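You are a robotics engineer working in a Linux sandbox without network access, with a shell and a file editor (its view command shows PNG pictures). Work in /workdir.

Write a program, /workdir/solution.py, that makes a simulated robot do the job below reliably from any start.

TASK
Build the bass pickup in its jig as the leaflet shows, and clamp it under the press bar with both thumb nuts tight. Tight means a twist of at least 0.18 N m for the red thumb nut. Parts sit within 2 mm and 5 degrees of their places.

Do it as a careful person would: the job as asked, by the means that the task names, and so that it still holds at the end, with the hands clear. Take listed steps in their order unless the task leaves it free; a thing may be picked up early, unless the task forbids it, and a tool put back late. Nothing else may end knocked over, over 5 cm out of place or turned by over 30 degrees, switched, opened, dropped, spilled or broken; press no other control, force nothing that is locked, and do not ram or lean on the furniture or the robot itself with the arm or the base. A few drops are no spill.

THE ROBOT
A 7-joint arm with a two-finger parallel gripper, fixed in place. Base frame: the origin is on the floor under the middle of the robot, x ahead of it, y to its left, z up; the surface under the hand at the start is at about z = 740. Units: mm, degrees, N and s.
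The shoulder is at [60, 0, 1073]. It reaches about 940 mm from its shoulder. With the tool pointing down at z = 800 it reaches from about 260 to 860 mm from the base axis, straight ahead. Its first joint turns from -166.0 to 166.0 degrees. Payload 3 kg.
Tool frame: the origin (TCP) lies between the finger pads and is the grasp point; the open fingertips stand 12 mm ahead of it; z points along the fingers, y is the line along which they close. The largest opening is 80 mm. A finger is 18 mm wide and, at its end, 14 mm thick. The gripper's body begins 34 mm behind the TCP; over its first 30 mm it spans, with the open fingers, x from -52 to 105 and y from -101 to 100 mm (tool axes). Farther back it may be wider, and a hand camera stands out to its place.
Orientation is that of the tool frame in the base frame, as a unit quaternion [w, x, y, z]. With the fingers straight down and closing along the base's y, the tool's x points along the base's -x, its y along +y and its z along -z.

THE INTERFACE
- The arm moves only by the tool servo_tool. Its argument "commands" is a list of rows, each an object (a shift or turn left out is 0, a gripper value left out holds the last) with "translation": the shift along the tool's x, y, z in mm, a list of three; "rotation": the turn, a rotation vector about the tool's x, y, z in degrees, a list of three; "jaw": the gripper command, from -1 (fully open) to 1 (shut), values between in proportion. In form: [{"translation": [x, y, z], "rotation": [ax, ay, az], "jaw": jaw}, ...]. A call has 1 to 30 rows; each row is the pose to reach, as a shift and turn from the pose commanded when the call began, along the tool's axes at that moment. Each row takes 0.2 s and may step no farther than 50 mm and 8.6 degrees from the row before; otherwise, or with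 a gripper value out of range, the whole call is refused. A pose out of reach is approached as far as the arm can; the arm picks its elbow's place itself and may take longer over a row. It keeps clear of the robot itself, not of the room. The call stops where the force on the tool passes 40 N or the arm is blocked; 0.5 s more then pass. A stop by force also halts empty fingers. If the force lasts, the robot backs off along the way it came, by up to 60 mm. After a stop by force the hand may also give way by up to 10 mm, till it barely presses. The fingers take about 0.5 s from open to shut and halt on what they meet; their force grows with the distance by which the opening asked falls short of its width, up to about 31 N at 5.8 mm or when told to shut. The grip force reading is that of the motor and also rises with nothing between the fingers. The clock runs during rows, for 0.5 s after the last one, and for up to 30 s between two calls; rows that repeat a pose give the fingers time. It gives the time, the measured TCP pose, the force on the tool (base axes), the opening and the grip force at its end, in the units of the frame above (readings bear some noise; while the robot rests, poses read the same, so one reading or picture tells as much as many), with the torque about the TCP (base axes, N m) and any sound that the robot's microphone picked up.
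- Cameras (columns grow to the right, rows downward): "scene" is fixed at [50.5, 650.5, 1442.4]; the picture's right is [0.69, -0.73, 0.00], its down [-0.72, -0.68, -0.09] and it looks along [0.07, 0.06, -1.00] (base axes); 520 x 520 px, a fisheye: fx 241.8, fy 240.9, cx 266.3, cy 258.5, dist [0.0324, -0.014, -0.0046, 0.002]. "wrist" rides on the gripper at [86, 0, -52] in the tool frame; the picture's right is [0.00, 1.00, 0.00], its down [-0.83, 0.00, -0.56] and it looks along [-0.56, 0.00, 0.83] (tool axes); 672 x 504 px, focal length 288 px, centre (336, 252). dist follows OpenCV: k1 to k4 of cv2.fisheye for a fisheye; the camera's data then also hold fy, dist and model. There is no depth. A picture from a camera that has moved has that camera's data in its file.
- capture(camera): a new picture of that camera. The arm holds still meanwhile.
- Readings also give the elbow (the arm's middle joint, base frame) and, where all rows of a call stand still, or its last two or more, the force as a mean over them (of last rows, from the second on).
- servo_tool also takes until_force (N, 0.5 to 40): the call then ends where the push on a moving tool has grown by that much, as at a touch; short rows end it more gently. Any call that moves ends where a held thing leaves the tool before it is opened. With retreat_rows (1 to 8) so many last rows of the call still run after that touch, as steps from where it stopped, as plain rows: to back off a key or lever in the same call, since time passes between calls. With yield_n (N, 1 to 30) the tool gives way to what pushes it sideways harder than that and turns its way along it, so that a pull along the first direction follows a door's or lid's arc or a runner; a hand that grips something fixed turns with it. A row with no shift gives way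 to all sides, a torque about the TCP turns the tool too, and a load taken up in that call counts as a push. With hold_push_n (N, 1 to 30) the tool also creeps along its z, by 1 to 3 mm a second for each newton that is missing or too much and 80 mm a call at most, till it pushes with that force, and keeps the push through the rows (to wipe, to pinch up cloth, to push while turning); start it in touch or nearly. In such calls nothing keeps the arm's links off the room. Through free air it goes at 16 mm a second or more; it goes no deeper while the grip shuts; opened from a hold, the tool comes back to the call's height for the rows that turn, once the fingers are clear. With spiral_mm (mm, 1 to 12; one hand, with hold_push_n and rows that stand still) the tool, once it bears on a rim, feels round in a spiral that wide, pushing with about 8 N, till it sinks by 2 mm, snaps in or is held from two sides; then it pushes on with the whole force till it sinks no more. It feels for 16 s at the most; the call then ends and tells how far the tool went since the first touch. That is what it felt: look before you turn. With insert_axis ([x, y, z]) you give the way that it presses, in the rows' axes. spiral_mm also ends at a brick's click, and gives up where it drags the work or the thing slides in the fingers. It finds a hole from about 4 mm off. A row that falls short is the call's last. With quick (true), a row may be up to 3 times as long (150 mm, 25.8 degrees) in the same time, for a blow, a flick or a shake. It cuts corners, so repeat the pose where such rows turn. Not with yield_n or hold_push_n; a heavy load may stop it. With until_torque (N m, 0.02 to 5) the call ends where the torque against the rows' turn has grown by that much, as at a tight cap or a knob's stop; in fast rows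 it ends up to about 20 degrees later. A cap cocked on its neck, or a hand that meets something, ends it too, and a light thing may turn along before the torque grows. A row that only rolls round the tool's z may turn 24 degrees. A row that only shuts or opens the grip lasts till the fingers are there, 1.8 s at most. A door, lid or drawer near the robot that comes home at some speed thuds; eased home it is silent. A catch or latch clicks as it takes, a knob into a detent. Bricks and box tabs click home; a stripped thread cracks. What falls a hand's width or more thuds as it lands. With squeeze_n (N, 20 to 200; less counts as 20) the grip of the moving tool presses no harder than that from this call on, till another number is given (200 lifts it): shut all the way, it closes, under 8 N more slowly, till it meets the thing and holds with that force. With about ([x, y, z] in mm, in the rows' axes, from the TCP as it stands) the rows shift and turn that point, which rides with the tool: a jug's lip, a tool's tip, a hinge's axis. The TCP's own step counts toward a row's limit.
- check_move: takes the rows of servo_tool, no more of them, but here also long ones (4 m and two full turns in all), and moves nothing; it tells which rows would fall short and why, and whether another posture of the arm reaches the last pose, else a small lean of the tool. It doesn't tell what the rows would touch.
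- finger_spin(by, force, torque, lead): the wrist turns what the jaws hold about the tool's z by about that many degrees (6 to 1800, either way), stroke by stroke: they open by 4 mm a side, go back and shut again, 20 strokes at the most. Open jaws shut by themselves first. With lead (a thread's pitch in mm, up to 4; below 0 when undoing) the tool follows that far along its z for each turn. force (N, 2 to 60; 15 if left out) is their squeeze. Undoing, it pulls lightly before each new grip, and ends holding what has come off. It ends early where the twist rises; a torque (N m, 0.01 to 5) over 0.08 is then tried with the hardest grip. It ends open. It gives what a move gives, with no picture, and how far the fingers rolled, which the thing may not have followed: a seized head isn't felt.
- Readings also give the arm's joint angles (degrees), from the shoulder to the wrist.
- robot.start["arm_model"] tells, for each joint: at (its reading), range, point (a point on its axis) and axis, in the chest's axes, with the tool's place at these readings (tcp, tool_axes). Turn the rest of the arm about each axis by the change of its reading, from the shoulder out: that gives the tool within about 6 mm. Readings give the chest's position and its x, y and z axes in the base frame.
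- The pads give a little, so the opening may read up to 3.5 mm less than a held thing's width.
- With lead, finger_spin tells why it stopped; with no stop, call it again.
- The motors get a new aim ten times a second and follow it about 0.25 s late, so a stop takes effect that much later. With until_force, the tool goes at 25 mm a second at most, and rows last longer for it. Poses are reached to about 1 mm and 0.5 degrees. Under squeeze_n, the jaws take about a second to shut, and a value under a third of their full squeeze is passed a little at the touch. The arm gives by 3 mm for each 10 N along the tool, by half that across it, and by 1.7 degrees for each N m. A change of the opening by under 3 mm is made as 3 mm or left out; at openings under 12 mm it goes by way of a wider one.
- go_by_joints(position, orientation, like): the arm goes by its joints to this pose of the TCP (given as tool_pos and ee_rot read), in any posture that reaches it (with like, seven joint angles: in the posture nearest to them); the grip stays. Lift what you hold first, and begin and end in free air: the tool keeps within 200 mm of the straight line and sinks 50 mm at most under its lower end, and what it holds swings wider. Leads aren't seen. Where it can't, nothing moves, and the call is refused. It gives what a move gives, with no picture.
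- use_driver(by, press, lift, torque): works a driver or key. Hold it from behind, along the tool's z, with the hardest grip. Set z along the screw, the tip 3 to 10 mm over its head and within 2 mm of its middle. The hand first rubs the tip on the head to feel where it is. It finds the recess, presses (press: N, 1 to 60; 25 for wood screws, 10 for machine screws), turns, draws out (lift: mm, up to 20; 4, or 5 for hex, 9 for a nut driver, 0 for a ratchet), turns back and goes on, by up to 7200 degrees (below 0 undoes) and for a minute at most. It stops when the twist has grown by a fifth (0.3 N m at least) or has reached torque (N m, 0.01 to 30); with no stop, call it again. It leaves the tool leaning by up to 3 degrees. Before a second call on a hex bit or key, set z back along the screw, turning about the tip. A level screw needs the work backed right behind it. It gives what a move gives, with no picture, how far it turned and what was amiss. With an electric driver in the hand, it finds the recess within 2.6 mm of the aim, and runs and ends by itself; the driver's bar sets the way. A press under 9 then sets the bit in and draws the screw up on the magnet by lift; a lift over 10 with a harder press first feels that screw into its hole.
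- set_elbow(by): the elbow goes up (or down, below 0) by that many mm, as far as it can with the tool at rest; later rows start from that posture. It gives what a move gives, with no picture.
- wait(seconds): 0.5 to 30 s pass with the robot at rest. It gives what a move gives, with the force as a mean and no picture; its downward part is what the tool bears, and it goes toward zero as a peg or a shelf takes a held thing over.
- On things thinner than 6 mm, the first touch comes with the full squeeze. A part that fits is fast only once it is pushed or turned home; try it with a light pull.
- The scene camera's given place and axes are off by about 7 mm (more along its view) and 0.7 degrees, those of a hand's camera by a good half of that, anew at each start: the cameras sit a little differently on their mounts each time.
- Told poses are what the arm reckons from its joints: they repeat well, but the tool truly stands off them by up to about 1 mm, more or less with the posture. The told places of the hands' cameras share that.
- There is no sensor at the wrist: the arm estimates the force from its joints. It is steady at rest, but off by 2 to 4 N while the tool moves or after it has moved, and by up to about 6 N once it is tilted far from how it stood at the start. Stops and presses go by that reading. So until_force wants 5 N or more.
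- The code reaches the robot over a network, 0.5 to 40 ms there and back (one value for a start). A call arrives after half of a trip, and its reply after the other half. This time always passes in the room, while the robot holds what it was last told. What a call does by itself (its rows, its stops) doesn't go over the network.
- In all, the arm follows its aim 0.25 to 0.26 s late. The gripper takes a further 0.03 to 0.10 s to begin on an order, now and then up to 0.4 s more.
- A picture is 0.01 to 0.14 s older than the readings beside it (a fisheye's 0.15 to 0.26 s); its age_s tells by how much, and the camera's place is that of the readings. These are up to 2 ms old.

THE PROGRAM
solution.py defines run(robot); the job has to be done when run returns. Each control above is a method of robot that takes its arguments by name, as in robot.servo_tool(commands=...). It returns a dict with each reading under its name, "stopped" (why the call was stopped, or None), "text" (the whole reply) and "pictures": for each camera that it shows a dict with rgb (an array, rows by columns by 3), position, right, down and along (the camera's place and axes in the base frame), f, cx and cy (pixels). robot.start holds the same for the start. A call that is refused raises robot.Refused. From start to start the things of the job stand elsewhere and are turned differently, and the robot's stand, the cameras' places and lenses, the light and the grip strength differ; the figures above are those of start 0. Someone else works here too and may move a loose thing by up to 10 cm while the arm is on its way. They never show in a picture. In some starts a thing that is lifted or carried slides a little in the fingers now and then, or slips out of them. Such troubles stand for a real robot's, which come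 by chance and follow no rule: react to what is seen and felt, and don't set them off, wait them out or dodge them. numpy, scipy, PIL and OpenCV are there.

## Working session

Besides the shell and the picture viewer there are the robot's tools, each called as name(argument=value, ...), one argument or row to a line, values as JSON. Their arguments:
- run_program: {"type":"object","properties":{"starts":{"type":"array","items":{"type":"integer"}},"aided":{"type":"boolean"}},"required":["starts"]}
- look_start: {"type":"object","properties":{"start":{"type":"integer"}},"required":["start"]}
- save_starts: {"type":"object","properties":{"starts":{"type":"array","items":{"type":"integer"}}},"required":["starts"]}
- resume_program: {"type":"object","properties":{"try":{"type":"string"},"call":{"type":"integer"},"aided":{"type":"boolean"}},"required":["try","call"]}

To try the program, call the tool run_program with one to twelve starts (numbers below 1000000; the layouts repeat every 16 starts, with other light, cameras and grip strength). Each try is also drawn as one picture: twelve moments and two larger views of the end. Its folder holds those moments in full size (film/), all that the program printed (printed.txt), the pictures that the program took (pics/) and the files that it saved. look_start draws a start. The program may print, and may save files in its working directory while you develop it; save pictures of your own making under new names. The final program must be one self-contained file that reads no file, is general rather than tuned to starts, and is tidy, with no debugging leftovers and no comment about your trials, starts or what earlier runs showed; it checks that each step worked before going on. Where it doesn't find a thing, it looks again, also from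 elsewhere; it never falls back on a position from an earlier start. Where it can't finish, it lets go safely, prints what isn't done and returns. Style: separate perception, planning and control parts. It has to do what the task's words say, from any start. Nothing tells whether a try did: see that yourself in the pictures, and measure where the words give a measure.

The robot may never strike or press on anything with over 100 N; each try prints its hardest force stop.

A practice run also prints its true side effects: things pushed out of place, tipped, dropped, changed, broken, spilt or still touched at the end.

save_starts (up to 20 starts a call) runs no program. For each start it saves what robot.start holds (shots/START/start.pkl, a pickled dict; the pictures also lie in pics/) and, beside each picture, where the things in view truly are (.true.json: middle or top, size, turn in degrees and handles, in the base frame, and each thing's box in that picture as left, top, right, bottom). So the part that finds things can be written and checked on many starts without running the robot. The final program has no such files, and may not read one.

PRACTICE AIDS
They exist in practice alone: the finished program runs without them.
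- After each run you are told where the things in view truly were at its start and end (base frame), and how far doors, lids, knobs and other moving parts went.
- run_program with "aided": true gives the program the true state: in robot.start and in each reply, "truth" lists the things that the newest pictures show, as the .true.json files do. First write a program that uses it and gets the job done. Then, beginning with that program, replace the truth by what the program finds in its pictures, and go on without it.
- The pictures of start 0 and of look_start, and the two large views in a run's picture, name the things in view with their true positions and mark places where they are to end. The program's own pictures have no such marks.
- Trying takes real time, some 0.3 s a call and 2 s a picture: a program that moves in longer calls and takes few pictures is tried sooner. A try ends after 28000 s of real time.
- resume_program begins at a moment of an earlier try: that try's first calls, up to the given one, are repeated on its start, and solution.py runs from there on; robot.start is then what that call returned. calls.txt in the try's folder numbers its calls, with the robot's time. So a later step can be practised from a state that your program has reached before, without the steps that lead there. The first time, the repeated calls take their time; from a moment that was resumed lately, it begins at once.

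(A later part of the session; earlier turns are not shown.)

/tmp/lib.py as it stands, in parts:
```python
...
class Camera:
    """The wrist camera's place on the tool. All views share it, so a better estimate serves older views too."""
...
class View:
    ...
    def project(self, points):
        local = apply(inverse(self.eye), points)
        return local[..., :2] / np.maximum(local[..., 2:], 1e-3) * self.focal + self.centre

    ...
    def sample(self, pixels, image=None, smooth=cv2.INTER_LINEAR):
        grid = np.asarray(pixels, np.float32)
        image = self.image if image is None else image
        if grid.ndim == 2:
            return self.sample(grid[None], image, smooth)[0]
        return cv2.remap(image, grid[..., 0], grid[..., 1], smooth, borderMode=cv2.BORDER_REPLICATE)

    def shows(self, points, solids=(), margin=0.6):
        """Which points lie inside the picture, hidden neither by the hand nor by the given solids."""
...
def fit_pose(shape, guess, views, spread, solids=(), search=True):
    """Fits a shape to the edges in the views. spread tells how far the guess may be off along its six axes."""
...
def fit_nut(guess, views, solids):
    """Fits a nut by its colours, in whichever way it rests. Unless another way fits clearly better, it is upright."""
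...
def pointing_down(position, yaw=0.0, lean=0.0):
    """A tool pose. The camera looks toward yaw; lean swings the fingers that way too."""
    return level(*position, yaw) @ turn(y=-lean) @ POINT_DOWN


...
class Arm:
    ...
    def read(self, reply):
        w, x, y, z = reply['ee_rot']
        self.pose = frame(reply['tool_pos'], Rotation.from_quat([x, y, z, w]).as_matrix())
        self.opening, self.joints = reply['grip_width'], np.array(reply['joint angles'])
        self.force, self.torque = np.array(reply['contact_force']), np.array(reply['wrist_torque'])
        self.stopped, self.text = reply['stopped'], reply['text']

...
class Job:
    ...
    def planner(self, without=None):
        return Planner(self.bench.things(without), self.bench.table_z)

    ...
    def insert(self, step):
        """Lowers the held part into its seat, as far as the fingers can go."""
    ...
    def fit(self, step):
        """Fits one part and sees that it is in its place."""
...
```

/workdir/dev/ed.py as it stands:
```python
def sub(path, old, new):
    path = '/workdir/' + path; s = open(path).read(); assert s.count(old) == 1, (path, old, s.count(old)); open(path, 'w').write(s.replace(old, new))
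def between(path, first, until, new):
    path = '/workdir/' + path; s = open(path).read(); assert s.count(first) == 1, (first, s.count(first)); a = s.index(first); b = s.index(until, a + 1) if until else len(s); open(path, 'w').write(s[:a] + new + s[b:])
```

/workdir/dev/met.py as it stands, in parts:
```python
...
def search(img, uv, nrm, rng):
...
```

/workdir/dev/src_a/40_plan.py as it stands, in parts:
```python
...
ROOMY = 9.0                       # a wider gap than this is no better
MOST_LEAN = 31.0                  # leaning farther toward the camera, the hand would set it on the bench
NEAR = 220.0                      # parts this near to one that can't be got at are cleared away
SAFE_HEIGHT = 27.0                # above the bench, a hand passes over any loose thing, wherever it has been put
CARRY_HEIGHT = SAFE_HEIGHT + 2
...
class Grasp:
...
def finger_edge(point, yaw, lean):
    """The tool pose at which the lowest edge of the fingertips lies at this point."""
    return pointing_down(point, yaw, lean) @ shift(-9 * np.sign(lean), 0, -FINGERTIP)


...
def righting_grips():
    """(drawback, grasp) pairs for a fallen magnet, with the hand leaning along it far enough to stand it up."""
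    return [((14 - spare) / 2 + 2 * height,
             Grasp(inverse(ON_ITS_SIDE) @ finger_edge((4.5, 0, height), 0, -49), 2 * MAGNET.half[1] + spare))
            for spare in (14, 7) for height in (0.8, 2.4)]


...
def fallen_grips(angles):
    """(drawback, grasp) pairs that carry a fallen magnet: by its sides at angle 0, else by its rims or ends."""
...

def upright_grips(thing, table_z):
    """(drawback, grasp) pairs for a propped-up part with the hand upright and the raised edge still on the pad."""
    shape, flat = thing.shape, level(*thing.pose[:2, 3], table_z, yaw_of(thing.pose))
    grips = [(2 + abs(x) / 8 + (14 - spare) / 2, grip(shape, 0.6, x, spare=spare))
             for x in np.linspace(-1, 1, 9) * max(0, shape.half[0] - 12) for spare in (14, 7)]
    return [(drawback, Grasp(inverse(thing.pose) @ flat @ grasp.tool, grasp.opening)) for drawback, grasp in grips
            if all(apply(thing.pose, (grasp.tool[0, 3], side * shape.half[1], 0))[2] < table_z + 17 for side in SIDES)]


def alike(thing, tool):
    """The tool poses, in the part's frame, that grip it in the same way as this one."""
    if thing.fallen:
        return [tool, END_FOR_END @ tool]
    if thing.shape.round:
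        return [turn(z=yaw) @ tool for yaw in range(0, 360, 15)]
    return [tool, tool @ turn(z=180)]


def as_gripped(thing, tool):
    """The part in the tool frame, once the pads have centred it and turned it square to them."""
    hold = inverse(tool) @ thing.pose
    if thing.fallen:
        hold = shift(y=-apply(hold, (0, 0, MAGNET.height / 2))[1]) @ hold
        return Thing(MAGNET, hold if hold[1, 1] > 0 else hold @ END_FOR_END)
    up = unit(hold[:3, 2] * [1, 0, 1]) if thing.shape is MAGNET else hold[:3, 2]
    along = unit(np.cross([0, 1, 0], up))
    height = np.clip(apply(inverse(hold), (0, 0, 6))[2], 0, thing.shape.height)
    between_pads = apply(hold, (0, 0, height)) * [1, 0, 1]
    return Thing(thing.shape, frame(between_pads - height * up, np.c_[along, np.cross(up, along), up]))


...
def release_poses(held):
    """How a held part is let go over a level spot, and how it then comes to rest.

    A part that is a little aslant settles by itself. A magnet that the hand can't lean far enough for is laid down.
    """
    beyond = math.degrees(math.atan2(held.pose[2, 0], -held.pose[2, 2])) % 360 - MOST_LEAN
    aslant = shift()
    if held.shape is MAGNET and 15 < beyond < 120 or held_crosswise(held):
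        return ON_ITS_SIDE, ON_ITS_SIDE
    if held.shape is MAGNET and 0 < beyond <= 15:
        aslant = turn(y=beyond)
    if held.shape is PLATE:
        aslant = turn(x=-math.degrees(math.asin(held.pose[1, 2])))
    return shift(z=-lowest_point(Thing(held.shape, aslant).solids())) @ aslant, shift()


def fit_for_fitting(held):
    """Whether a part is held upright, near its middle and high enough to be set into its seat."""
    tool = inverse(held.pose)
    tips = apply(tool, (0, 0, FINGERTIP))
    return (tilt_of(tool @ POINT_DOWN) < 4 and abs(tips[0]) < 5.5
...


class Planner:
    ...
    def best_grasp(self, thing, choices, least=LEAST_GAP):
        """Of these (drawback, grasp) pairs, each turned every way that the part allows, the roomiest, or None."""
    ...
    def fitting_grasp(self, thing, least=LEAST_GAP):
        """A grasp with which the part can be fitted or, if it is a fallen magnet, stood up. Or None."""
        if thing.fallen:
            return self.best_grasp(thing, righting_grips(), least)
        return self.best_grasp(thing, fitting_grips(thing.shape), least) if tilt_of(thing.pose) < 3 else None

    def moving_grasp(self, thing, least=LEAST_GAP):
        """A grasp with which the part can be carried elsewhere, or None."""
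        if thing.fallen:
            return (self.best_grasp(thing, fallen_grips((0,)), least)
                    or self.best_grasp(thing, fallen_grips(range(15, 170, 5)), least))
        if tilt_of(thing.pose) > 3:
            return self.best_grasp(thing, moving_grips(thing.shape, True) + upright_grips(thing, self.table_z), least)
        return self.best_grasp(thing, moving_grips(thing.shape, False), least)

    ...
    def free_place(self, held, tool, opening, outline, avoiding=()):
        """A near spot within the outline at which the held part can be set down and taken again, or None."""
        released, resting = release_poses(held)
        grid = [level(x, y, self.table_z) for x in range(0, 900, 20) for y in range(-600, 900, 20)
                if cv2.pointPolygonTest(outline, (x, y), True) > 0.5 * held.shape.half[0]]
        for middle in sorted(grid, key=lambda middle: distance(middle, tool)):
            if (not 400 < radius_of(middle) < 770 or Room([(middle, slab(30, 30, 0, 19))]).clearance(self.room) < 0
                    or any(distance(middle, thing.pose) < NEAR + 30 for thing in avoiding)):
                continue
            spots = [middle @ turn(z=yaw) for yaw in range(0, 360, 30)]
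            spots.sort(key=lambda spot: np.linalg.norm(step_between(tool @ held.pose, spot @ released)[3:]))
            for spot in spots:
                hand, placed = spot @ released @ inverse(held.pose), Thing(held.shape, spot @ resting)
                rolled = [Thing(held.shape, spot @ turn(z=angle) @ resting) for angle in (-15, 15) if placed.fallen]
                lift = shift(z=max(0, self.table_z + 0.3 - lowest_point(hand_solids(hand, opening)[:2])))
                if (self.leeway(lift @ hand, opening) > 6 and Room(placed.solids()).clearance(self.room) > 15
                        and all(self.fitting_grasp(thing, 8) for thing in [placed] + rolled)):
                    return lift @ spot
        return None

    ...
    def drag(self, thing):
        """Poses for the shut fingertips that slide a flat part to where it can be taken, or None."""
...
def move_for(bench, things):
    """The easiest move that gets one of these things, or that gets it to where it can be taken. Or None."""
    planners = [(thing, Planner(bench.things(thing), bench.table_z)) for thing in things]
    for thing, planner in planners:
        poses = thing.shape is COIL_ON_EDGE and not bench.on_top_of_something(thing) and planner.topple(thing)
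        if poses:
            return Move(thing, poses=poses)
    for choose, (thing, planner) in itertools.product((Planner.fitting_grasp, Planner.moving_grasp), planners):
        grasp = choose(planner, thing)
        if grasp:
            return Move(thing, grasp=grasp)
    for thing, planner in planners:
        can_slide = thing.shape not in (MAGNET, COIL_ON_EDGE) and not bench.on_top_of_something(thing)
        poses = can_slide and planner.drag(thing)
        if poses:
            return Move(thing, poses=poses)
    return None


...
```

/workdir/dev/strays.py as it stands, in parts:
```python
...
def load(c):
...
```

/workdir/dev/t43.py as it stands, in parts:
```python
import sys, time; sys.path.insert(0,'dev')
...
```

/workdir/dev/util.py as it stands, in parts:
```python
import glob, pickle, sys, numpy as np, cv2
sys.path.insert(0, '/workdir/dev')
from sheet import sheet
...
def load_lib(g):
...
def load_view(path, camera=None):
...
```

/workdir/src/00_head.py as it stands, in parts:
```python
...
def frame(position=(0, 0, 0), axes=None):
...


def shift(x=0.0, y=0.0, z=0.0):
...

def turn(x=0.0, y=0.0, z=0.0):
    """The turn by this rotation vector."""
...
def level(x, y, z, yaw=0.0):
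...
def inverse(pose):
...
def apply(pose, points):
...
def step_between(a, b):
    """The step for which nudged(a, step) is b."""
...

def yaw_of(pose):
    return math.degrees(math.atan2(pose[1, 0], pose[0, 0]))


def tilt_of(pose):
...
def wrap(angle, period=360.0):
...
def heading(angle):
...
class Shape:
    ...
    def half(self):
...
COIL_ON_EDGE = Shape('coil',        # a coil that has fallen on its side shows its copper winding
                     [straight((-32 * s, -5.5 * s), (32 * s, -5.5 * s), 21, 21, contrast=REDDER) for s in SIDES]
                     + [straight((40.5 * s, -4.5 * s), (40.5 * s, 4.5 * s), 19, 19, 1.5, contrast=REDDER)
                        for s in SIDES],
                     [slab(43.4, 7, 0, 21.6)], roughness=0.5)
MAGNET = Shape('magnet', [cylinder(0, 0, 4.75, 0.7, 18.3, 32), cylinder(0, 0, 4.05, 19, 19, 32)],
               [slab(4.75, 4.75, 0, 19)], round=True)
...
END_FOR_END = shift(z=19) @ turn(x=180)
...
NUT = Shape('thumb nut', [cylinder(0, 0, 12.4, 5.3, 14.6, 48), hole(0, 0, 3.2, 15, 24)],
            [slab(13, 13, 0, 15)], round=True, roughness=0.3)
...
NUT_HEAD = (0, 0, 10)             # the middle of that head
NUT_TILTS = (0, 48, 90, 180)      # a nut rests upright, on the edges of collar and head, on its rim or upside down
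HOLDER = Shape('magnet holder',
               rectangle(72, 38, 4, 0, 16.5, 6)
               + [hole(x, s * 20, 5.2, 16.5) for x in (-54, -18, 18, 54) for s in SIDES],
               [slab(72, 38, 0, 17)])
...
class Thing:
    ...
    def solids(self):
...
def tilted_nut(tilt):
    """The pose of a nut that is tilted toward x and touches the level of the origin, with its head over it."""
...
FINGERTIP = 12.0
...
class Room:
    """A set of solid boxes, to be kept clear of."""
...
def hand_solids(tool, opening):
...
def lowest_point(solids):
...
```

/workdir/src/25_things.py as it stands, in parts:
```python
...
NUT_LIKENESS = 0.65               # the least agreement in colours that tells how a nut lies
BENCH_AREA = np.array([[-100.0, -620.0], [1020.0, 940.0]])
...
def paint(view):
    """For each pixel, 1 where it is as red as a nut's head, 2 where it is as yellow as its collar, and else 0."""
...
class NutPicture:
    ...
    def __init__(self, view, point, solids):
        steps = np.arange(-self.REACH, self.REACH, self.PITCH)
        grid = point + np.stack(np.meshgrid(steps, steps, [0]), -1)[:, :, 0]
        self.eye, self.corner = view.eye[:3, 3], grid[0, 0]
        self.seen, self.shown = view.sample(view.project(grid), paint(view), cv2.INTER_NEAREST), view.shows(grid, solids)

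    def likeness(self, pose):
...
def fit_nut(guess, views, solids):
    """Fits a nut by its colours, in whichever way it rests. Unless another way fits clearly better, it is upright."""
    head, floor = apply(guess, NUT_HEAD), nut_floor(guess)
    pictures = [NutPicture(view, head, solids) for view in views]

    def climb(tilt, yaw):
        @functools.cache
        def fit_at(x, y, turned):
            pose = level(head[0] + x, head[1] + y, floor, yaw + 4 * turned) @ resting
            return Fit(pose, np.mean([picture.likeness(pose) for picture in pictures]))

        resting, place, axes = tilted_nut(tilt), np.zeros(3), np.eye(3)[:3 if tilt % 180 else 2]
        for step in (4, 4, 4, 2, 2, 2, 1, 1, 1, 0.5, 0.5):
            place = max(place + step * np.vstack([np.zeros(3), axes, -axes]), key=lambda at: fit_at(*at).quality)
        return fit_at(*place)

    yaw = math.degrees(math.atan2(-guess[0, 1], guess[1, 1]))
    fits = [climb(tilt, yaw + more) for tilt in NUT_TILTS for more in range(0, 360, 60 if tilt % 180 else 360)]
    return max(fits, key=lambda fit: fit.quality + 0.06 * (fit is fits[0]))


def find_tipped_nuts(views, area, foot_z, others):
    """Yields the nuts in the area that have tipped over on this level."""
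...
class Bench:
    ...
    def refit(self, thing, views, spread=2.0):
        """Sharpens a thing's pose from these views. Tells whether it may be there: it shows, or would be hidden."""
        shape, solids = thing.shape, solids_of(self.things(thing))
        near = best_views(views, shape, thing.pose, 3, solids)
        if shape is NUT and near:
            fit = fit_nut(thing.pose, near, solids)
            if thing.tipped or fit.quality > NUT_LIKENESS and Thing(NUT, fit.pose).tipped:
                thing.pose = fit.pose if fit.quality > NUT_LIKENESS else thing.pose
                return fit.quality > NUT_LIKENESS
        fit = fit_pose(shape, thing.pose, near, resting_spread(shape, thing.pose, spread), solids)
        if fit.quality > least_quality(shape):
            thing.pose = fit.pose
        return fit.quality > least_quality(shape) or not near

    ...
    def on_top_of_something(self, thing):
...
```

```bash
cd /workdir && cat > /tmp/e1.py <<'EOF'
import sys; sys.path.insert(0,'/workdir/dev')
from ed import *
sub('src/25_things.py', '''        self.seen, self.shown = view.sample(view.project(grid), paint(view), cv2.INTER_NEAREST), view.shows(grid, solids)
''', '''        self.seen = view.sample(view.project(grid), paint(view), cv2.INTER_NEAREST)
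        self.shown = view.shows(grid, solids)
''')
sub('src/25_things.py', '''in whichever way it rests. Unless another way fits clearly better, it is upright."""''',
 '''in whichever way it rests: as guessed, unless another way fits clearly better."""''')
sub('src/25_things.py', '''fit.quality + 0.06 * (fit is fits[0]))''', '''fit.quality + 0.06 * (angle_between(fit.pose, guess) < 30))''')
sub('src/00_head.py', '''def yaw_of(pose):''', '''def angle_between(a, b):
    return float(np.linalg.norm(step_between(a, b)[3:]))


def yaw_of(pose):''')
sub('src/40_plan.py', '''np.linalg.norm(step_between(tool @ held.pose, spot @ released)[3:]))''', '''angle_between(tool @ held.pose, spot @ released))''')

sub('src/40_plan.py', '''MOST_LEAN = 31.0                  # leaning farther toward the camera, the hand would set it on the bench
''', '''MOST_LEAN = 31.0                  # leaning farther toward the camera, the hand would set it on the bench
LEAST_LEAN = -49.0                # leaning farther the other way, it would set its own body on the bench
''')
sub('src/40_plan.py', '''finger_edge((4.5, 0, height), 0, -49), 2 * MAGNET.half[1] + spare))''', '''finger_edge((4.5, 0, height), 0, LEAST_LEAN), 2 * MAGNET.half[1] + spare))''')
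sub('src/40_plan.py', '''def upright_grips(thing, table_z):''', '''@functools.cache
def tipped_grips(tilt, righting):
    """(drawback, grasp) pairs across the head of a tipped nut. Righting ones let the hand turn it up by a quarter."""
    nut, grips = Thing(NUT, tilted_nut(tilt)), []
    yaws, leans = range(0, 360, 15 if tilt == 180 else 180), (LEAST_LEAN, -35, -20, 0, 20, MOST_LEAN)
    for yaw, lean, spare in itertools.product(yaws, leans, (14, 7)):
        opening = 2 * NUT.half[1] + spare
        tool = pointing_down(apply(nut.pose, NUT_HEAD), yaw, lean) @ shift(z=6 - FINGERTIP)
        tool = shift(z=max(0, 1.2 - lowest_point(hand_solids(tool, opening)[:2]))) @ tool
        if not righting or tilt_of(release_poses(as_gripped(nut, tool))[1]) < tilt - 30:
            grips.append((abs(lean) / 8 + (14 - spare) / 2, Grasp(inverse(nut.pose) @ tool, opening)))
    return grips


def upright_grips(thing, table_z):''')
sub('src/40_plan.py', '''        return [tool, END_FOR_END @ tool]
    if thing.shape.round:''', '''        return [tool, END_FOR_END @ tool]
    if thing.tipped:
        return [tool]
    if thing.shape.round:''')
sub('src/40_plan.py', '''if thing.shape is MAGNET else hold[:3, 2]''', '''if thing.shape.round else hold[:3, 2]''')
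between('src/40_plan.py', '''    A part that is a little aslant settles by itself.''', '''    if held.shape is MAGNET and 15 <''', '''    A part that is a little aslant settles by itself. Where the hand can't lean far enough to stand it up, a magnet is
    laid down, and a nut is set on its rim or else on its head.
    """
    lean = math.degrees(math.atan2(held.pose[2, 0], -held.pose[2, 2]))
    if held.shape is NUT:
        for tilt in (0, 90, -90, 180):
            beyond = wrap(lean - tilt) - np.clip(wrap(lean - tilt), LEAST_LEAN, MOST_LEAN)
            if abs(beyond) < 15:
                return tilted_nut(tilt + beyond), turn(z=180 * (tilt < 0)) @ tilted_nut(abs(tilt))
    beyond, aslant = lean % 360 - MOST_LEAN, shift()
''')
sub('src/40_plan.py', '''        """A grasp with which the part can be fitted or, if it is a fallen magnet, stood up. Or None."""
        if thing.fallen:
            return self.best_grasp(thing, righting_grips(), least)
''', '''        """A grasp with which the part can be fitted or, if it has fallen over, turned up. Or None."""
        if thing.fallen:
            return self.best_grasp(thing, righting_grips(), least)
        if thing.tipped:
            return self.best_grasp(thing, tipped_grips(round(tilt_of(thing.pose)), True), least)
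''')
sub('src/40_plan.py', '''fallen_grips(range(15, 170, 5)), least))
''', '''fallen_grips(range(15, 170, 5)), least))
        if thing.tipped:
            return self.best_grasp(thing, tipped_grips(round(tilt_of(thing.pose)), False), least)
''')
sub('src/40_plan.py', '''        can_slide = thing.shape not in (MAGNET, COIL_ON_EDGE) and not bench.on_top_of_something(thing)
        poses = can_slide and planner.drag(thing)
''', '''        flat = thing.shape not in (MAGNET, COIL_ON_EDGE) and not thing.tipped
        poses = flat and not bench.on_top_of_something(thing) and planner.drag(thing)
''')
EOF
python3 /tmp/e1.py && python3 - <<'EOF'
import sys; sys.path.insert(0,'/workdir/dev')
from util import *; m=load_lib(globals()); np.set_printoptions(precision=1, suppress=True, linewidth=200)
for tilt in (48,90,180):
    nut=Thing(NUT,tilted_nut(tilt))
    print('tilt',tilt,'lowest of box',lowest_point(nut.solids()), len(tipped_grips(tilt,True)), len(tipped_grips(tilt,False)))
    for d,g in tipped_grips(tilt,False):
        tool=nut.pose@g.tool; yaw=yaw_of(level(0,0,0)@frame(axes=np.c_[np.cross(tool[:3,1],[0,0,1]),tool[:3,1],[0,0,1]]))
        if g.opening<39 or (tilt==180 and abs(yaw)>1): continue
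        h=as_gripped(nut,tool); rel,rest=release_poses(h); hand=rel@inverse(h.pose)
        print('  yaw %4.0f lean %4.0f'%(yaw, math.degrees(math.atan2(tool[:3,2]@heading(yaw),-tool[2,2]))),'fingers',Room(hand_solids(tool,40)).lowest[:2].min().round(1),'hand',Room(hand_solids(tool,40)).lowest[2:].min().round(1),'head in tool',apply(h.pose,NUT_HEAD),'rel %.0f rest %.0f'%(tilt_of(rel),tilt_of(rest)),'hand lean %.0f'%math.degrees(math.atan2(hand[0,2],-hand[2,2])),'fingers',Room(hand_solids(hand,35)).lowest[:2].min().round(1),'hand',Room(hand_solids(hand,35)).lowest[2:].min().round(1), fit_for_fitting(h))
EOF
```

```text
tilt 48 lowest of box -3.7024226007092818 12 24
  yaw    0 lean  -49 fingers 1.9 hand 8.8 head in tool [-0.  0.  6.] rel 0 rest 0 hand lean -1 fingers 3.8 hand 20.8 True
  yaw    0 lean  -35 fingers 2.6 hand 15.9 head in tool [-0.  0.  6.] rel 0 rest 0 hand lean 13 fingers 2.1 hand 18.5 False
  yaw    0 lean  -20 fingers 3.9 hand 19.6 head in tool [-0.  0.  6.] rel 0 rest 0 hand lean 28 fingers 0.5 hand 10.8 False
  yaw    0 lean    0 fingers 6.6 hand 23.6 head in tool [0. 0. 6.] rel 90 rest 90 hand lean -42 fingers 2.2 hand 14.2 False
  yaw    0 lean   20 fingers 3.9 hand 19.6 head in tool [-0.  0.  6.] rel 90 rest 90 hand lean -22 fingers 3.8 hand 19.2 False
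  yaw    0 lean   31 fingers 2.9 hand 7.8 head in tool [0. 0. 6.] rel 90 rest 90 hand lean -11 fingers 5.1 hand 21.6 False
  yaw  180 lean  -49 fingers 1.9 hand 8.8 head in tool [-0.  0.  6.] rel 90 rest 90 hand lean -7 fingers 5.6 hand 22.4 False
  yaw  180 lean  -35 fingers 2.6 hand 15.9 head in tool [0. 0. 6.] rel 90 rest 90 hand lean 7 fingers 5.6 hand 22.4 False
  yaw  180 lean  -20 fingers 3.9 hand 19.6 head in tool [0. 0. 6.] rel 90 rest 90 hand lean 22 fingers 3.8 hand 19.2 False
  yaw  180 lean    0 fingers 6.6 hand 23.6 head in tool [0. 0. 6.] rel 0 rest 0 hand lean -48 fingers -0.7 hand 7.5 False
  yaw  180 lean   20 fingers 3.9 hand 19.6 head in tool [0. 0. 6.] rel 0 rest 0 hand lean -28 fingers 0.5 hand 15.0 False
  yaw  180 lean   31 fingers 2.9 hand 7.8 head in tool [0. 0. 6.] rel 0 rest 0 hand lean -17 fingers 1.6 hand 17.6 False
tilt 90 lowest of box -0.3000000000000007 4 24
  yaw    0 lean  -49 fingers 2.0 hand 8.9 head in tool [-0.  0.  6.] rel 10 rest 0 hand lean 31 fingers 1.3 hand 6.2 False
  yaw    0 lean  -35 fingers 2.6 hand 16.0 head in tool [0. 0. 6.] rel 90 rest 90 hand lean -35 fingers 2.6 hand 16.0 False
  yaw    0 lean  -20 fingers 4.0 hand 19.6 head in tool [0. 0. 6.] rel 90 rest 90 hand lean -20 fingers 4.0 hand 19.6 False
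  yaw    0 lean    0 fingers 6.7 hand 23.7 head in tool [0. 0. 6.] rel 90 rest 90 hand lean 0 fingers 6.7 hand 23.7 False
  yaw    0 lean   20 fingers 4.0 hand 19.6 head in tool [0. 0. 6.] rel 90 rest 90 hand lean 20 fingers 4.0 hand 19.6 False
  yaw    0 lean   31 fingers 2.9 hand 7.8 head in tool [0. 0. 6.] rel 90 rest 90 hand lean 31 fingers 2.9 hand 7.8 False
  yaw  180 lean  -49 fingers 2.0 hand 8.9 head in tool [-0.  0.  6.] rel 90 rest 90 hand lean -49 fingers 2.0 hand 8.9 False
  yaw  180 lean  -35 fingers 2.6 hand 16.0 head in tool [0. 0. 6.] rel 90 rest 90 hand lean -35 fingers 2.6 hand 16.0 False
  yaw  180 lean  -20 fingers 4.0 hand 19.6 head in tool [-0.  0.  6.] rel 90 rest 90 hand lean -20 fingers 4.0 hand 19.6 False
  yaw  180 lean    0 fingers 6.7 hand 23.7 head in tool [-0.  0.  6.] rel 90 rest 90 hand lean 0 fingers 6.7 hand 23.7 False
  yaw  180 lean   20 fingers 4.0 hand 19.6 head in tool [0. 0. 6.] rel 90 rest 90 hand lean 20 fingers 4.0 hand 19.6 False
  yaw  180 lean   31 fingers 2.9 hand 7.8 head in tool [-0.  0.  6.] rel 10 rest 0 hand lean -49 fingers 0.3 hand 7.2 False
tilt 180 lowest of box -0.1999999999999993 96 288
  yaw    0 lean  -49 fingers 1.2 hand 8.1 head in tool [-5.4  0.  10.7] rel 100 rest 90 hand lean 31 fingers 4.8 hand 9.7 False
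  yaw    0 lean  -35 fingers 1.2 hand 14.6 head in tool [-3.7  0.  11.3] rel 180 rest 180 hand lean -35 fingers 1.2 hand 14.6 False
  yaw    0 lean  -20 fingers 1.2 hand 16.8 head in tool [-1.7  0.  10.8] rel 180 rest 180 hand lean -20 fingers 1.2 hand 16.8 False
  yaw    0 lean    0 fingers 1.2 hand 18.2 head in tool [0.  0.  8.4] rel 180 rest 180 hand lean 0 fingers 1.2 hand 18.2 False
  yaw    0 lean   20 fingers 1.2 hand 16.8 head in tool [ 1.7  0.  10.8] rel 180 rest 180 hand lean 20 fingers 1.2 hand 16.8 False
  yaw    0 lean   31 fingers 1.2 hand 6.1 head in tool [ 3.2  0.  11.3] rel 100 rest 90 hand lean -49 fingers 3.7 hand 10.6 False
```

```bash
cd /workdir && cat src/10_fit.py | sed -n 1,120p; ls runs/*/log.txt | wc -l; grep -n "thumb nut" runs/029_start133/log.txt | head -20; nproc
```

```text
# ======================================================================================================================
# Perception
# ======================================================================================================================

CAMERA_MOUNT = frame((86.0, 0.0, -52.5), np.array([[0, 1, 0], [-0.8272, 0, -0.5619], [-0.5619, 0, 0.8272]]).T)
MOUNT_SPREAD = np.array([4, 4, 7, 0.6, 0.6, 0.6])
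PROFILE_STEP = 0.5                # pixels between the samples across an edge


class Camera:
    """The wrist camera's place on the tool. All views share it, so a better estimate serves older views too."""

    def __init__(self):
        self.mount = CAMERA_MOUNT.copy()


class View:
    """A wrist picture with the state of the hand that took it."""

    def __init__(self, picture, tool, opening, camera):
        self.image = np.asarray(picture['rgb'], np.float32)
        self.focal = picture['f']
        self.centre = np.array([picture['cx'], picture['cy']]) - 0.5
        self.tool, self.opening, self.camera = tool, opening, camera

    @property
    def eye(self):
        return self.tool @ self.camera.mount

    def project(self, points):
        local = apply(inverse(self.eye), points)
        return local[..., :2] / np.maximum(local[..., 2:], 1e-3) * self.focal + self.centre

    def on_plane(self, pixels, z):
        """Where the rays through these pixels reach the height z."""
        pixels = np.asarray(pixels, float)
        rays = np.concatenate([(pixels - self.centre) / self.focal, np.ones_like(pixels[..., :1])], -1)
        rays = rays @ self.eye[:3, :3].T
        return self.eye[:3, 3] + rays * (z - self.eye[2, 3]) / np.minimum(rays[..., 2:], -1e-3)

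    def sample(self, pixels, image=None, smooth=cv2.INTER_LINEAR):
        grid = np.asarray(pixels, np.float32)
        image = self.image if image is None else image
        if grid.ndim == 2:
            return self.sample(grid[None], image, smooth)[0]
        return cv2.remap(image, grid[..., 0], grid[..., 1], smooth, borderMode=cv2.BORDER_REPLICATE)

    def shows(self, points, solids=(), margin=0.6):
        """Which points lie inside the picture, hidden neither by the hand nor by the given solids."""
        pixels = self.project(points)
        seen = np.all((pixels > 4) & (pixels < np.array(self.image.shape[1::-1]) - 5), axis=-1)
        hand = [(self.tool, part) for part in finger_boxes(self.opening) + HAND_BOXES[:1]]
        for pose, (low, high) in hand + list(solids):
            to_box = inverse(pose)
            start = apply(to_box, self.eye[:3, 3])
            rays = apply(to_box, points) - start + 1e-9
            a, b = (low - margin - start) / rays, (high + margin - start) / rays
            enter, leave = np.minimum(a, b).max(-1), np.maximum(a, b).min(-1)
            seen &= (enter > leave) | (enter > 1) | (leave < 0)
        return seen


def visible_edges(shape, eye, focal):
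    """Edge points of a shape seen from eye (in the shape's frame): places, directions, outward sides, contrasts."""
    found = []

    def add(xy, z, along, outward, contrast):
        count = len(xy)
        found.append(np.c_[xy, np.broadcast_to(z, count), np.broadcast_to(along, (count, 3)),
                           np.broadcast_to(outward, (count, 2)), np.zeros(count), np.tile(contrast, (count, 1))])

    for wall in shape.walls:
        if len(wall.xy):
            along = np.c_[-wall.outward[:, 1], wall.outward[:, 0], np.zeros(len(wall.xy))]
            ahead = ((eye[:2] - wall.xy) * wall.outward).sum(1)
            facing = ahead > 0
            wide = ahead * (wall.z1 - wall.z0) * focal / (eye @ eye) > 2.5
            for z, face_seen in ((wall.z1, eye[2] > wall.z1), (wall.z0, eye[2] < wall.z0))[wall.capped:]:
                if wall.z0 == wall.z1:
                    add(wall.xy, z, along, wall.outward, wall.contrast)
                    break
                outline = facing != face_seen
                add(wall.xy[outline], z, along[outline], wall.outward[outline], wall.contrast)
                if face_seen and wall.crease:
                    add(wall.xy[wide], z, along[wide], wall.outward[wide], UNKNOWN)
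        if wall.circle:
            middle, radius = np.array(wall.circle[:2]), wall.circle[2]
            away = np.linalg.norm(eye[:2] - middle)
            count = min(10, int((wall.z1 - wall.z0) * away * focal / (eye @ eye) / 2))
            if away > radius and count:
                heights = wall.z0 + (wall.z1 - wall.z0) * (np.arange(count) + 0.5) / count
                bearing = math.degrees(math.atan2(*(eye[:2] - middle)[::-1]))
                for side in SIDES:
                    outward = heading(bearing + side * math.degrees(math.acos(radius / away)))[:2]
                    add(np.tile(middle + radius * outward, (count, 1)), heights, (0, 0, 1), outward, wall.contrast)
    return np.hsplit(np.vstack(found), 4)


class Edges:
    """The edge points of a thing in one view, and how strong an edge the picture has near each of them."""

    def __init__(self, view, shape, pose, solids):
        self.view = view
        points, along, outward, contrast = visible_edges(shape, apply(inverse(pose), view.eye[:3, 3]), view.focal)
        seen = view.shows(apply(pose, points), solids)
        self.share = seen.mean()
        self.points, self.contrast = points[seen], contrast[seen]
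        self.pixels = self.at(pose)
        self.along = unit(self.at(pose, 0.1 * along[seen]) - self.pixels)
        across = self.along[:, ::-1] * [1, -1]
        facing_out = ((self.at(pose, 0.1 * outward[seen]) - self.pixels) * across).sum(1) > 0
        self.across = np.where(facing_out[:, None], across, -across)
        self.slope = np.stack([self.offsets(nudged(pose, 0.01 * axis)) / 0.01 for axis in np.eye(6)], 1)
        self.scale = view.focal / distance(view.eye, pose)

    def at(self, pose, beside=0.0):
        return self.view.project(apply(pose, self.points + beside))

113
2grep: runs/029_start133/log.txt: No such file or directory
```

```bash
cd /workdir && ls runs/*/log.txt | tr '\n' ' ' | sed 's/runs\///g; s/\/log.txt//g'; echo; f=$(ls runs/029*/log.txt | head -1); grep -n "thumb nut" $f | cut -c1-200 | head -24
```

```text
012_start0 013_start17 013_start18 013_start19 013_start20 015_start21 015_start22 015_start23 015_start24 015_start25 015_start26 015_start27 015_start28 015_start29 015_start30 015_start31 015_start32 018_start33 018_start34 018_start35 018_start36 018_start37 018_start38 018_start39 018_start41 018_start44 018_start45 018_start46 018_start61 019_start62 019_start64 019_start65 019_start66 019_start67 019_start68 019_start69 019_start71 019_start73 019_start76 019_start78 019_start92 020_start1 020_start10 020_start11 020_start15 020_start17 020_start2 020_start3 020_start5 020_start6 020_start8 021_start1 021_start10 021_start11 021_start15 021_start17 021_start2 021_start3 021_start5 021_start6 021_start8 022_start100 022_start101 022_start102 022_start103 022_start104 022_start105 022_start106 022_start107 022_start108 022_start109 022_start110 022_start111 024_start112 024_start113 024_start114 024_start115 024_start116 024_start117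 024_start118 024_start119 024_start120 024_start121 024_start122 024_start123 027_start122 027_start123 027_start124 027_start125 027_start126 027_start127 027_start128 027_start129 027_start130 027_start131 027_start132 027_start133 029_start123 029_start134 029_start135 029_start136 029_start137 029_start138 029_start139 029_start140 029_start141 029_start142 029_start143 029_start144 031_start150 037_start168 045_start174 046_start170 
12:  update [1, 17] new: ['magnet holder@[610.5 -25.7 740.6]/y90/t0', 'cover@[526.2 228.7 740. ]/y125/t0', 'press bar@[701.7   4.5 739.9]/y88/t0', 'baseplate@[764.1 479.7 740.2]/y119/t0', 'plate rest@
393: fit(thumb nut) #341
394:  take(thumb nut@[441.5 173.5 740.2]/y0/t0, G[-0.  -0.  16.5] y90 t0 o40) #341
395:   fit refit v107 thumb nut q0.81 s1.00 [ 1.   0.5  0.   0.   0.  -0. ]
398:   fit refit v108 thumb nut q0.75 s1.00 [-0.1 -0.   0.1  0.   0.  -0. ]
399:   fit fit_hold v109 thumb nut q0.78 s0.72 [ 0.5 -0.1 -0.   0.   0.5  0. ]
401:  insert(thumb nut) #349
403:   fit fit_hold v110 thumb nut q0.78 s0.72 [ 0.1 -0.  -0.1  0.   0.1 -0. ]
409:  screw_on(thumb nut) #354
420:   fit look_at_seat v111 thumb nut q0.75 s1.00 [-0.   0.  -0.6  0.  -0.  -0. ]
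421:  seen_in_place(thumb nut) #359
423:   fit look_at_seat v112 thumb nut q0.77 s1.00 [-0.   0.  -0.6  0.   0.  -0. ]
425: fit(thumb nut) #361
426:  take(thumb nut@[426.4 -24.5 740. ]/y0/t0, G[-0.  -0.  16.5] y60 t0 o40) #361
427:   fit refit v113 thumb nut q0.81 s1.00 [-0.8  0.9  0.   0.  -0.  -0. ]
430:   fit refit v114 thumb nut q0.73 s1.00 [ 1.  -0.1  0.   0.   0.   0. ]
431:   fit fit_hold v115 thumb nut q0.79 s0.72 [-0.3 -0.1 -0.1  0.   0.3  0. ]
433:  insert(thumb nut) #371
435:   fit fit_hold v116 thumb nut q0.76 s0.72 [ 0.  -0.  -0.   0.   0.2 -0. ]
446:   fit fit_hold v117 thumb nut q0.73 s0.72 [ 0.  0. -0.  0. -0. -0.]
452:  screw_on(thumb nut) #381
463:   fit look_at_seat v118 thumb nut q0.77 s1.00 [-0.1  0.  -0.  -0.  -0.  -0. ]
464:  seen_in_place(thumb nut) #386
466:   fit look_at_seat v119 thumb nut q0.77 s1.00 [-0.1 -0.  -0.  -0.  -0.  -0. ]
```

```bash
cd /workdir && cat > dev/t44.py <<'EOF'
import sys, time, re, os; sys.path.insert(0,'dev')
from util import *; m=load_lib(globals()); np.set_printoptions(precision=2, suppress=True, linewidth=200)
def states(guess, views):
    out=[]; keep=m.NUT_TILTS
    for t in keep:
        m.NUT_TILTS=(t,); out.append(m.fit_nut(guess, views, []).quality)
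    m.NUT_TILTS=keep; return np.array(out)
rows=[]
for run in sys.argv[1:]:
    lines=open(run+'/log.txt').read().split('\n'); msg=[]
    for i,l in enumerate(lines):
        g=re.match(r'\s*take\(thumb nut@\[([^\]]*)\]',l)
        if g:
            p=np.array(g.group(1).split(),float); k=0
            for l2 in lines[i+1:i+8]:
                h=re.match(r'\s*fit refit v(\d+) thumb nut q([\d.]+)',l2)
                if h and os.path.exists(f'{run}/v_{int(h.group(1)):03d}.pkl'):
                    q=states(level(*p),[load_view(f'{run}/v_{int(h.group(1)):03d}.pkl')]); rows.append((k,q[0],q[1:].max()-q[0])); k+=1
                    if q[0]<0.7 or q[1:].max()-q[0]>-0.02: msg.append(f'v{h.group(1)} k{k} eq{h.group(2)} {q}')
    if msg: print(run,msg,flush=True)
r=np.array(rows)
for k in (0,1): s=r[r[:,0]==k]; print(k,len(s),'upright',np.percentile(s[:,1],[0,5,50,100]),'margin',np.percentile(s[:,2],[0,50,95,100]))
EOF
(timeout 550 python3 dev/t44.py runs/022_* runs/024_* > /tmp/a.txt 2>&1 &) ; timeout 550 python3 dev/t44.py runs/027_* runs/029_* runs/045_start174; sleep 5; cat /tmp/a.txt
```

```text
runs/027_start122 ['v99 k2 eq0.79 [0.45 0.44 0.39 0.41]']
runs/027_start125 ['v36 k2 eq0.79 [0.59 0.62 0.56 0.46]', 'v105 k2 eq0.80 [0.31 0.32 0.29 0.29]']
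runs/027_start126 ['v111 k1 eq0.92 [0.73 0.71 0.54 0.51]', 'v112 k2 eq0.92 [0.5  0.49 0.47 0.36]']
runs/027_start133 ['v94 k2 eq0.69 [0.37 0.37 0.34 0.36]', 'v100 k2 eq0.88 [0.63 0.57 0.56 0.53]']
runs/029_start138 ['v103 k2 eq0.78 [0.5  0.48 0.43 0.42]']
runs/029_start141 ['v36 k2 eq0.82 [0.62 0.62 0.56 0.47]', 'v106 k2 eq0.80 [0.41 0.39 0.36 0.38]']
runs/029_start142 ['v110 k1 eq0.94 [0.87 0.86 0.58 0.59]', 'v111 k2 eq0.89 [0.85 0.84 0.6  0.59]']
0 54 upright [0.73 0.87 0.9  0.92] margin [-0.17 -0.06 -0.03 -0.01]
1 54 upright [0.31 0.44 0.88 0.91] margin [-0.17 -0.12  0.    0.03]
runs/022_start101 ['v94 k2 eq0.70 [0.38 0.39 0.35 0.38]', 'v100 k2 eq0.90 [0.6  0.55 0.54 0.55]']
runs/022_start102 ['v110 k2 eq0.74 [0.58 0.56 0.51 0.47]']
runs/022_start104 ['v97 k2 eq0.68 [0.6  0.58 0.53 0.48]']
runs/022_start106 ['v137 k2 eq0.70 [0.49 0.48 0.44 0.43]']
runs/022_start109 ['v41 k2 eq0.74 [0.58 0.6  0.54 0.46]', 'v111 k2 eq0.74 [0.33 0.34 0.31 0.32]']
runs/022_start110 ['v106 k1 eq0.97 [0.28 0.28 0.23 0.22]', 'v107 k2 eq0.85 [0.17 0.17 0.12 0.13]']
runs/022_start111 ['v93 k2 eq0.78 [0.69 0.61 0.62 0.51]']
runs/024_start113 ['v97 k2 eq0.84 [0.62 0.56 0.54 0.47]']
runs/024_start117 ['v101 k2 eq0.72 [0.47 0.43 0.39 0.42]']
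0 49 upright [0.28 0.87 0.9  0.92] margin [-0.18 -0.05 -0.04  0.  ]
1 49 upright [0.17 0.42 0.87 0.9 ] margin [-0.16 -0.11  0.01  0.02]
```

```bash
cd /workdir && cat > /tmp/e2.py <<'EOF'
import sys; sys.path.insert(0,'/workdir/dev')
from ed import *
sub('src/25_things.py', '''fit.quality + 0.06 * (angle_between(fit.pose, guess) < 30))''', '''fit.quality + 0.15 / len(views) * (angle_between(fit.pose, guess) < 30))''')
between('src/25_things.py', '''            if thing.tipped or fit.quality > NUT_LIKENESS and Thing''', '''        fit = fit_pose(shape, thing.pose, near, resting_spread''', '''            if fit.quality > NUT_LIKENESS and (thing.tipped or Thing(NUT, fit.pose).tipped):
                thing.pose = fit.pose
            if thing.tipped:
                return fit.quality > NUT_LIKENESS / 4         # glare can wash much of the red out
''')
EOF
python3 /tmp/e2.py && cat > dev/t45.py <<'EOF'
"""false tipped nuts in the survey views and in look-rounds"""
import sys, time, re, os; sys.path.insert(0,'dev')
from util import *; m=load_lib(globals()); np.set_printoptions(precision=2, suppress=True, linewidth=200)
_fit=m.fit_nut; notes=[]
def spy(guess, views, solids):
    out=[]; keep=m.NUT_TILTS
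    for t in keep:
        m.NUT_TILTS=(t,); out.append(_fit(guess, views, solids))
    m.NUT_TILTS=keep; q=np.array([f.quality for f in out]); notes.append((guess[:2,3].round(), len(views), q))
    return max(out,key=lambda f:f.quality+0.15/len(views)*(f is out[0]))
m.fit_nut=spy
for run in sys.argv[1:]:
    text=open(run+'/log.txt').read(); g=re.search(r'update \[(\d+), (\d+)\] new: (.*)',text); a,b=int(g.group(1)),int(g.group(2))
    nuts=[np.array(x.split(),float) for x in re.findall(r'thumb nut@\[([^\]]*)\]',g.group(3))]
    cam=m.Camera(); cam.mount=pickle.load(open(f'{run}/v_{b+9:03d}.pkl','rb'))['mount']
    views=[load_view(f'{run}/v_{k:03d}.pkl',cam) for k in range(a,b+1)]; notes.clear(); t=time.process_time()
    found=list(m.find_tipped_nuts(views,BENCH_AREA,740.0,[Thing(HOLDER,level(0,0,0))])); t=time.process_time()-t
    real=[n for n in notes if any(math.dist(n[0],x[:2])<15 for x in nuts)]; fake=[n for n in notes if not any(n is r for r in real)]
    print(run[5:],'FOUND' if found else '',f'{t:.0f}s real',[f'{n[1]}:{n[2][0]:.2f}/{n[2][1:].max():.2f}' for n in real],'fake',len(fake),max([n[2].max() for n in fake],default=0).round(2) if fake else 0,flush=True)
EOF
(timeout 550 python3 dev/t45.py runs/022_* runs/024_* > /tmp/a.txt 2>&1 &) ; timeout 550 python3 dev/t45.py runs/027_* runs/029_* runs/045_start174; sleep 15; cat /tmp/a.txt
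```

```text
027_start122  7s real ['3:0.88/0.84', '3:0.86/0.82'] fake 31 0.18
027_start123  8s real ['3:0.90/0.88', '3:0.90/0.89', '3:0.89/0.89'] fake 32 0.19
027_start124  6s real ['3:0.87/0.86', '3:0.87/0.85', '3:0.87/0.86'] fake 23 0.17
027_start125  6s real ['3:0.90/0.83', '3:0.87/0.82'] fake 27 0.27
027_start126  3s real ['3:0.88/0.85', '3:0.90/0.84'] fake 10 0.23
027_start127  7s real ['3:0.88/0.87', '3:0.67/0.65', '3:0.88/0.85'] fake 27 0.2
027_start128  6s real ['3:0.90/0.87', '3:0.87/0.81'] fake 23 0.2
027_start129  7s real ['3:0.89/0.89', '3:0.87/0.81'] fake 31 0.2
027_start130  5s real ['3:0.88/0.81', '3:0.89/0.82'] fake 20 0.19
027_start131  5s real ['3:0.87/0.86', '3:0.88/0.83'] fake 19 0.22
027_start132  3s real ['3:0.88/0.86', '3:0.88/0.86', '3:0.88/0.84', '3:0.88/0.84'] fake 9 0.21
027_start133  2s real ['3:0.90/0.86', '3:0.61/0.58'] fake 8 0.35
029_start123  8s real ['3:0.91/0.88', '3:0.89/0.88', '3:0.91/0.88', '3:0.90/0.88', '3:0.90/0.88'] fake 32 0.19
029_start134  3s real ['3:0.89/0.82', '3:0.89/0.85'] fake 15 0.22
029_start135  2s real ['3:0.84/0.72', '3:0.89/0.85', '3:0.84/0.72'] fake 3 0.25
029_start136  5s real ['3:0.86/0.84', '3:0.87/0.86'] fake 19 0.2
029_start137  4s real ['3:0.90/0.86', '3:0.88/0.86'] fake 18 0.2
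029_start138  8s real ['3:0.88/0.82', '3:0.88/0.83', '3:0.88/0.82'] fake 36 0.18
029_start139  6s real ['3:0.74/0.72', '3:0.82/0.82', '3:0.74/0.72', '3:0.74/0.71'] fake 25 0.17
029_start140  7s real ['3:0.88/0.86', '3:0.89/0.86', '3:0.88/0.86'] fake 29 0.21
029_start141  6s real ['3:0.87/0.82', '3:0.82/0.78'] fake 27 0.29
029_start142  3s real ['3:0.90/0.85', '3:0.90/0.87'] fake 10 0.22
029_start143  6s real ['3:0.88/0.85', '3:0.89/0.87'] fake 29 0.2
029_start144  6s real ['3:0.87/0.89', '3:0.71/0.67', '3:0.43/0.42'] fake 24 0.21
022_start100  3s real ['3:0.89/0.87', '3:0.90/0.86'] fake 12 0.9
022_start101  3s real ['3:0.84/0.77', '3:0.62/0.58', '3:0.62/0.58'] fake 8 0.25
022_start102  4s real ['3:0.89/0.83', '3:0.89/0.86'] fake 14 0.19
022_start103  1s real ['3:0.86/0.76', '3:0.85/0.80'] fake 4 0.39
022_start104  5s real ['3:0.86/0.82', '3:0.88/0.87', '3:0.83/0.81', '3:0.87/0.82'] fake 19 0.26
022_start105  5s real ['3:0.87/0.86', '3:0.91/0.85', '3:0.90/0.85'] fake 18 0.2
022_start106  11s real ['3:0.89/0.87', '3:0.90/0.89', '3:0.90/0.89'] fake 48 0.26
022_start107  6s real ['3:0.80/0.80', '3:0.80/0.79'] fake 26 0.16
022_start108  5s real ['3:0.87/0.86', '3:0.87/0.86'] fake 23 0.16
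022_start109  6s real ['3:0.90/0.84', '3:0.90/0.86'] fake 27 0.26
022_start110  3s real ['3:0.85/0.82', '3:0.87/0.80'] fake 10 0.23
022_start111  7s real ['3:0.89/0.86', '3:0.87/0.84', '3:0.88/0.83', '3:0.88/0.84'] fake 28 0.2
024_start112  5s real ['3:0.89/0.89', '3:0.87/0.83', '3:0.85/0.84'] fake 20 0.18
024_start113  7s real ['3:0.88/0.81', '3:0.88/0.86', '3:0.88/0.81', '3:0.88/0.86'] fake 26 0.41
024_start114  6s real ['3:0.87/0.80', '3:0.87/0.80', '3:0.87/0.81'] fake 23 0.29
024_start115  4s real ['3:0.87/0.87', '3:0.88/0.82'] fake 18 0.22
024_start116  3s real ['3:0.87/0.87', '3:0.88/0.88', '3:0.89/0.84'] fake 11 0.29
024_start117  2s real ['3:0.90/0.86', '3:0.89/0.86'] fake 8 0.89
024_start118  3s real ['3:0.88/0.82', '3:0.86/0.84'] fake 14 0.21
024_start119  1s real ['3:0.87/0.75', '3:0.88/0.86'] fake 3 0.23
024_start120  5s real ['3:0.87/0.81', '3:0.88/0.86', '3:0.67/0.64'] fake 19 0.28
024_start121  5s real ['3:0.88/0.85', '3:0.88/0.87', '3:0.88/0.84'] fake 18 0.18
Traceback (most recent call last):
  File "/workdir/dev/t45.py", line 13, in <module>
    text=open(run+'/log.txt').read(); g=re.search(r'update \[(\d+), (\d+)\] new: (.*)',text); a,b=int(g.group(1)),int(g.group(2))
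                                                                                                      ^^^^^^^
AttributeError: 'NoneType' object has no attribute 'group'Traceback (most recent call last):
  File "/workdir/dev/t45.py", line 13, in <module>
    text=open(run+'/log.txt').read(); g=re.search(r'update \[(\d+), (\d+)\] new: (.*)',text); a,b=int(g.group(1)),int(g.group(2))
                                                                                                      ^^^^^^^
AttributeError: 'NoneType' object has no attribute 'group'
```

```bash
cd /workdir && cat runs/046_start170/printed.txt | cut -c1-220 | head -30; cat > /tmp/e3.py <<'EOF'
import sys; sys.path.insert(0,'/workdir/dev')
from ed import *
sub('src/00_head.py', '''NUT_TILTS = (0, 48, 90, 180)      # a nut rests upright, on the edges of collar and head, on its rim or upside down
''', '''NUT_TILTS = (0, 90, 180)          # a nut rests upright, on its rim or upside down
''')
EOF
python3 /tmp/e3.py; python3 dev/t43.py 046_start170 | cut -c1-230
```

```text
yaw 60
{'name': 'red thumb nut', 'centre': [446.0, -282.0, 747.0], 'size': [26.0, 26.0, 15.0], 'yaw': 177.0, 'tilt': 0, 'foot_top_z': [740.0, 755.0]}
tip 0 -49 31 0.0 width 25.1 -> 90 [488.0, -273.0, 753.0] 150.0
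tip 90 -49 31 0.0 width 25.0 -> 180 [492.0, -269.0, 747.0] 123.0
tip 180 -49 31 0.0 width 25.1 -> 90 [486.0, -272.0, 753.0] 151.0
tip 90 -49 31 0.0 width 24.6 -> 0 [489.0, -273.0, 747.0] 164.0
tip 0 -49 31 0.0 width 24.4 -> 90 [487.0, -273.0, 753.0] 150.0
Traceback (most recent call last):
  File "solution.py", line 2007, in run
    t = tip(t, YAW, -49, 31); record(t, 'tip')
  File "solution.py", line 2003, in tip
    u = truth(place); print('tip', tilt, lean0, lean1, drop, 'width %.1f' % width, '->', u['tilt'], u['centre'], u['yaw'], flush=True)
  File "solution.py", line 1984, in truth
    return min(ts, key=lambda t: math.dist(t['centre'][:2], near))
ValueError: min() iterable argument is empty
tilt 0 found [] 0.1s
   far 0.88 t0 [-0.5  0.   0.5] y-0 | close ['0.92 t0 [-0.5  0.5  0.5] y-0', '0.87 t0 [0.  0.  0.5] y-0', '0.86 t0 [0.  0.5 0.5] y-0'] 0.3s
tilt 90 found ['0.00 t90 [-0.2 -0.4 -0.3] y-118'] 0.2s
   far 0.86 t90 [ 0.2 -0.3 -0.3] y-120 | close ['0.84 t90 [ 0.4 -0.9 -0.3] y-124', '0.86 t90 [-0.2  0.2 -0.3] y-120', '0.87 t90 [-0.2 -0.3 -0.3] y-120'] 0.2s
tilt 180 found ['0.00 t180 [-0.2  0.1  0.3] y-0'] 0.2s
   far 0.79 t180 [-0.5  0.   0.3] y-0 | close ['0.87 t180 [-0.5  0.5  0.3] y-0', '0.87 t180 [-0.5  0.   0.3] y-0', '0.88 t180 [0.  0.5 0.3] y-0'] 0.2s
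tilt 90 found ['0.00 t90 [-0.   0.5 -0.3] y60'] 0.2s
   far 0.84 t90 [ 0.2  0.3 -0.3] y60 | close ['0.88 t90 [-0.2 -0.2 -0.3] y62', '0.88 t90 [ 0.2 -0.1 -0.3] y58', '0.87 t90 [ 0.3 -0.2 -0.3] y62'] 0.3s
tilt 0 found [] 0.1s
   far 0.90 t0 [0.  0.  0.5] y-0 | close ['0.91 t0 [-0.5  0.5  0.5] y-0', '0.88 t0 [0.5 1.  0.5] y-0', '0.92 t0 [0.  0.5 0.5] y-0'] 0.3s
tilt 90 found ['0.00 t90 [-0.2 -0.  -0.3] y-120'] 0.2s
   far 0.85 t90 [-0.2 -0.3 -0.3] y-120 | close ['0.89 t0 [ 2.   1.  -5.5] y-0', '0.88 t90 [-0.3  0.2 -0.3] y-118', '0.88 t90 [-0.2  0.1 -0.3] y-122'] 0.2s
```

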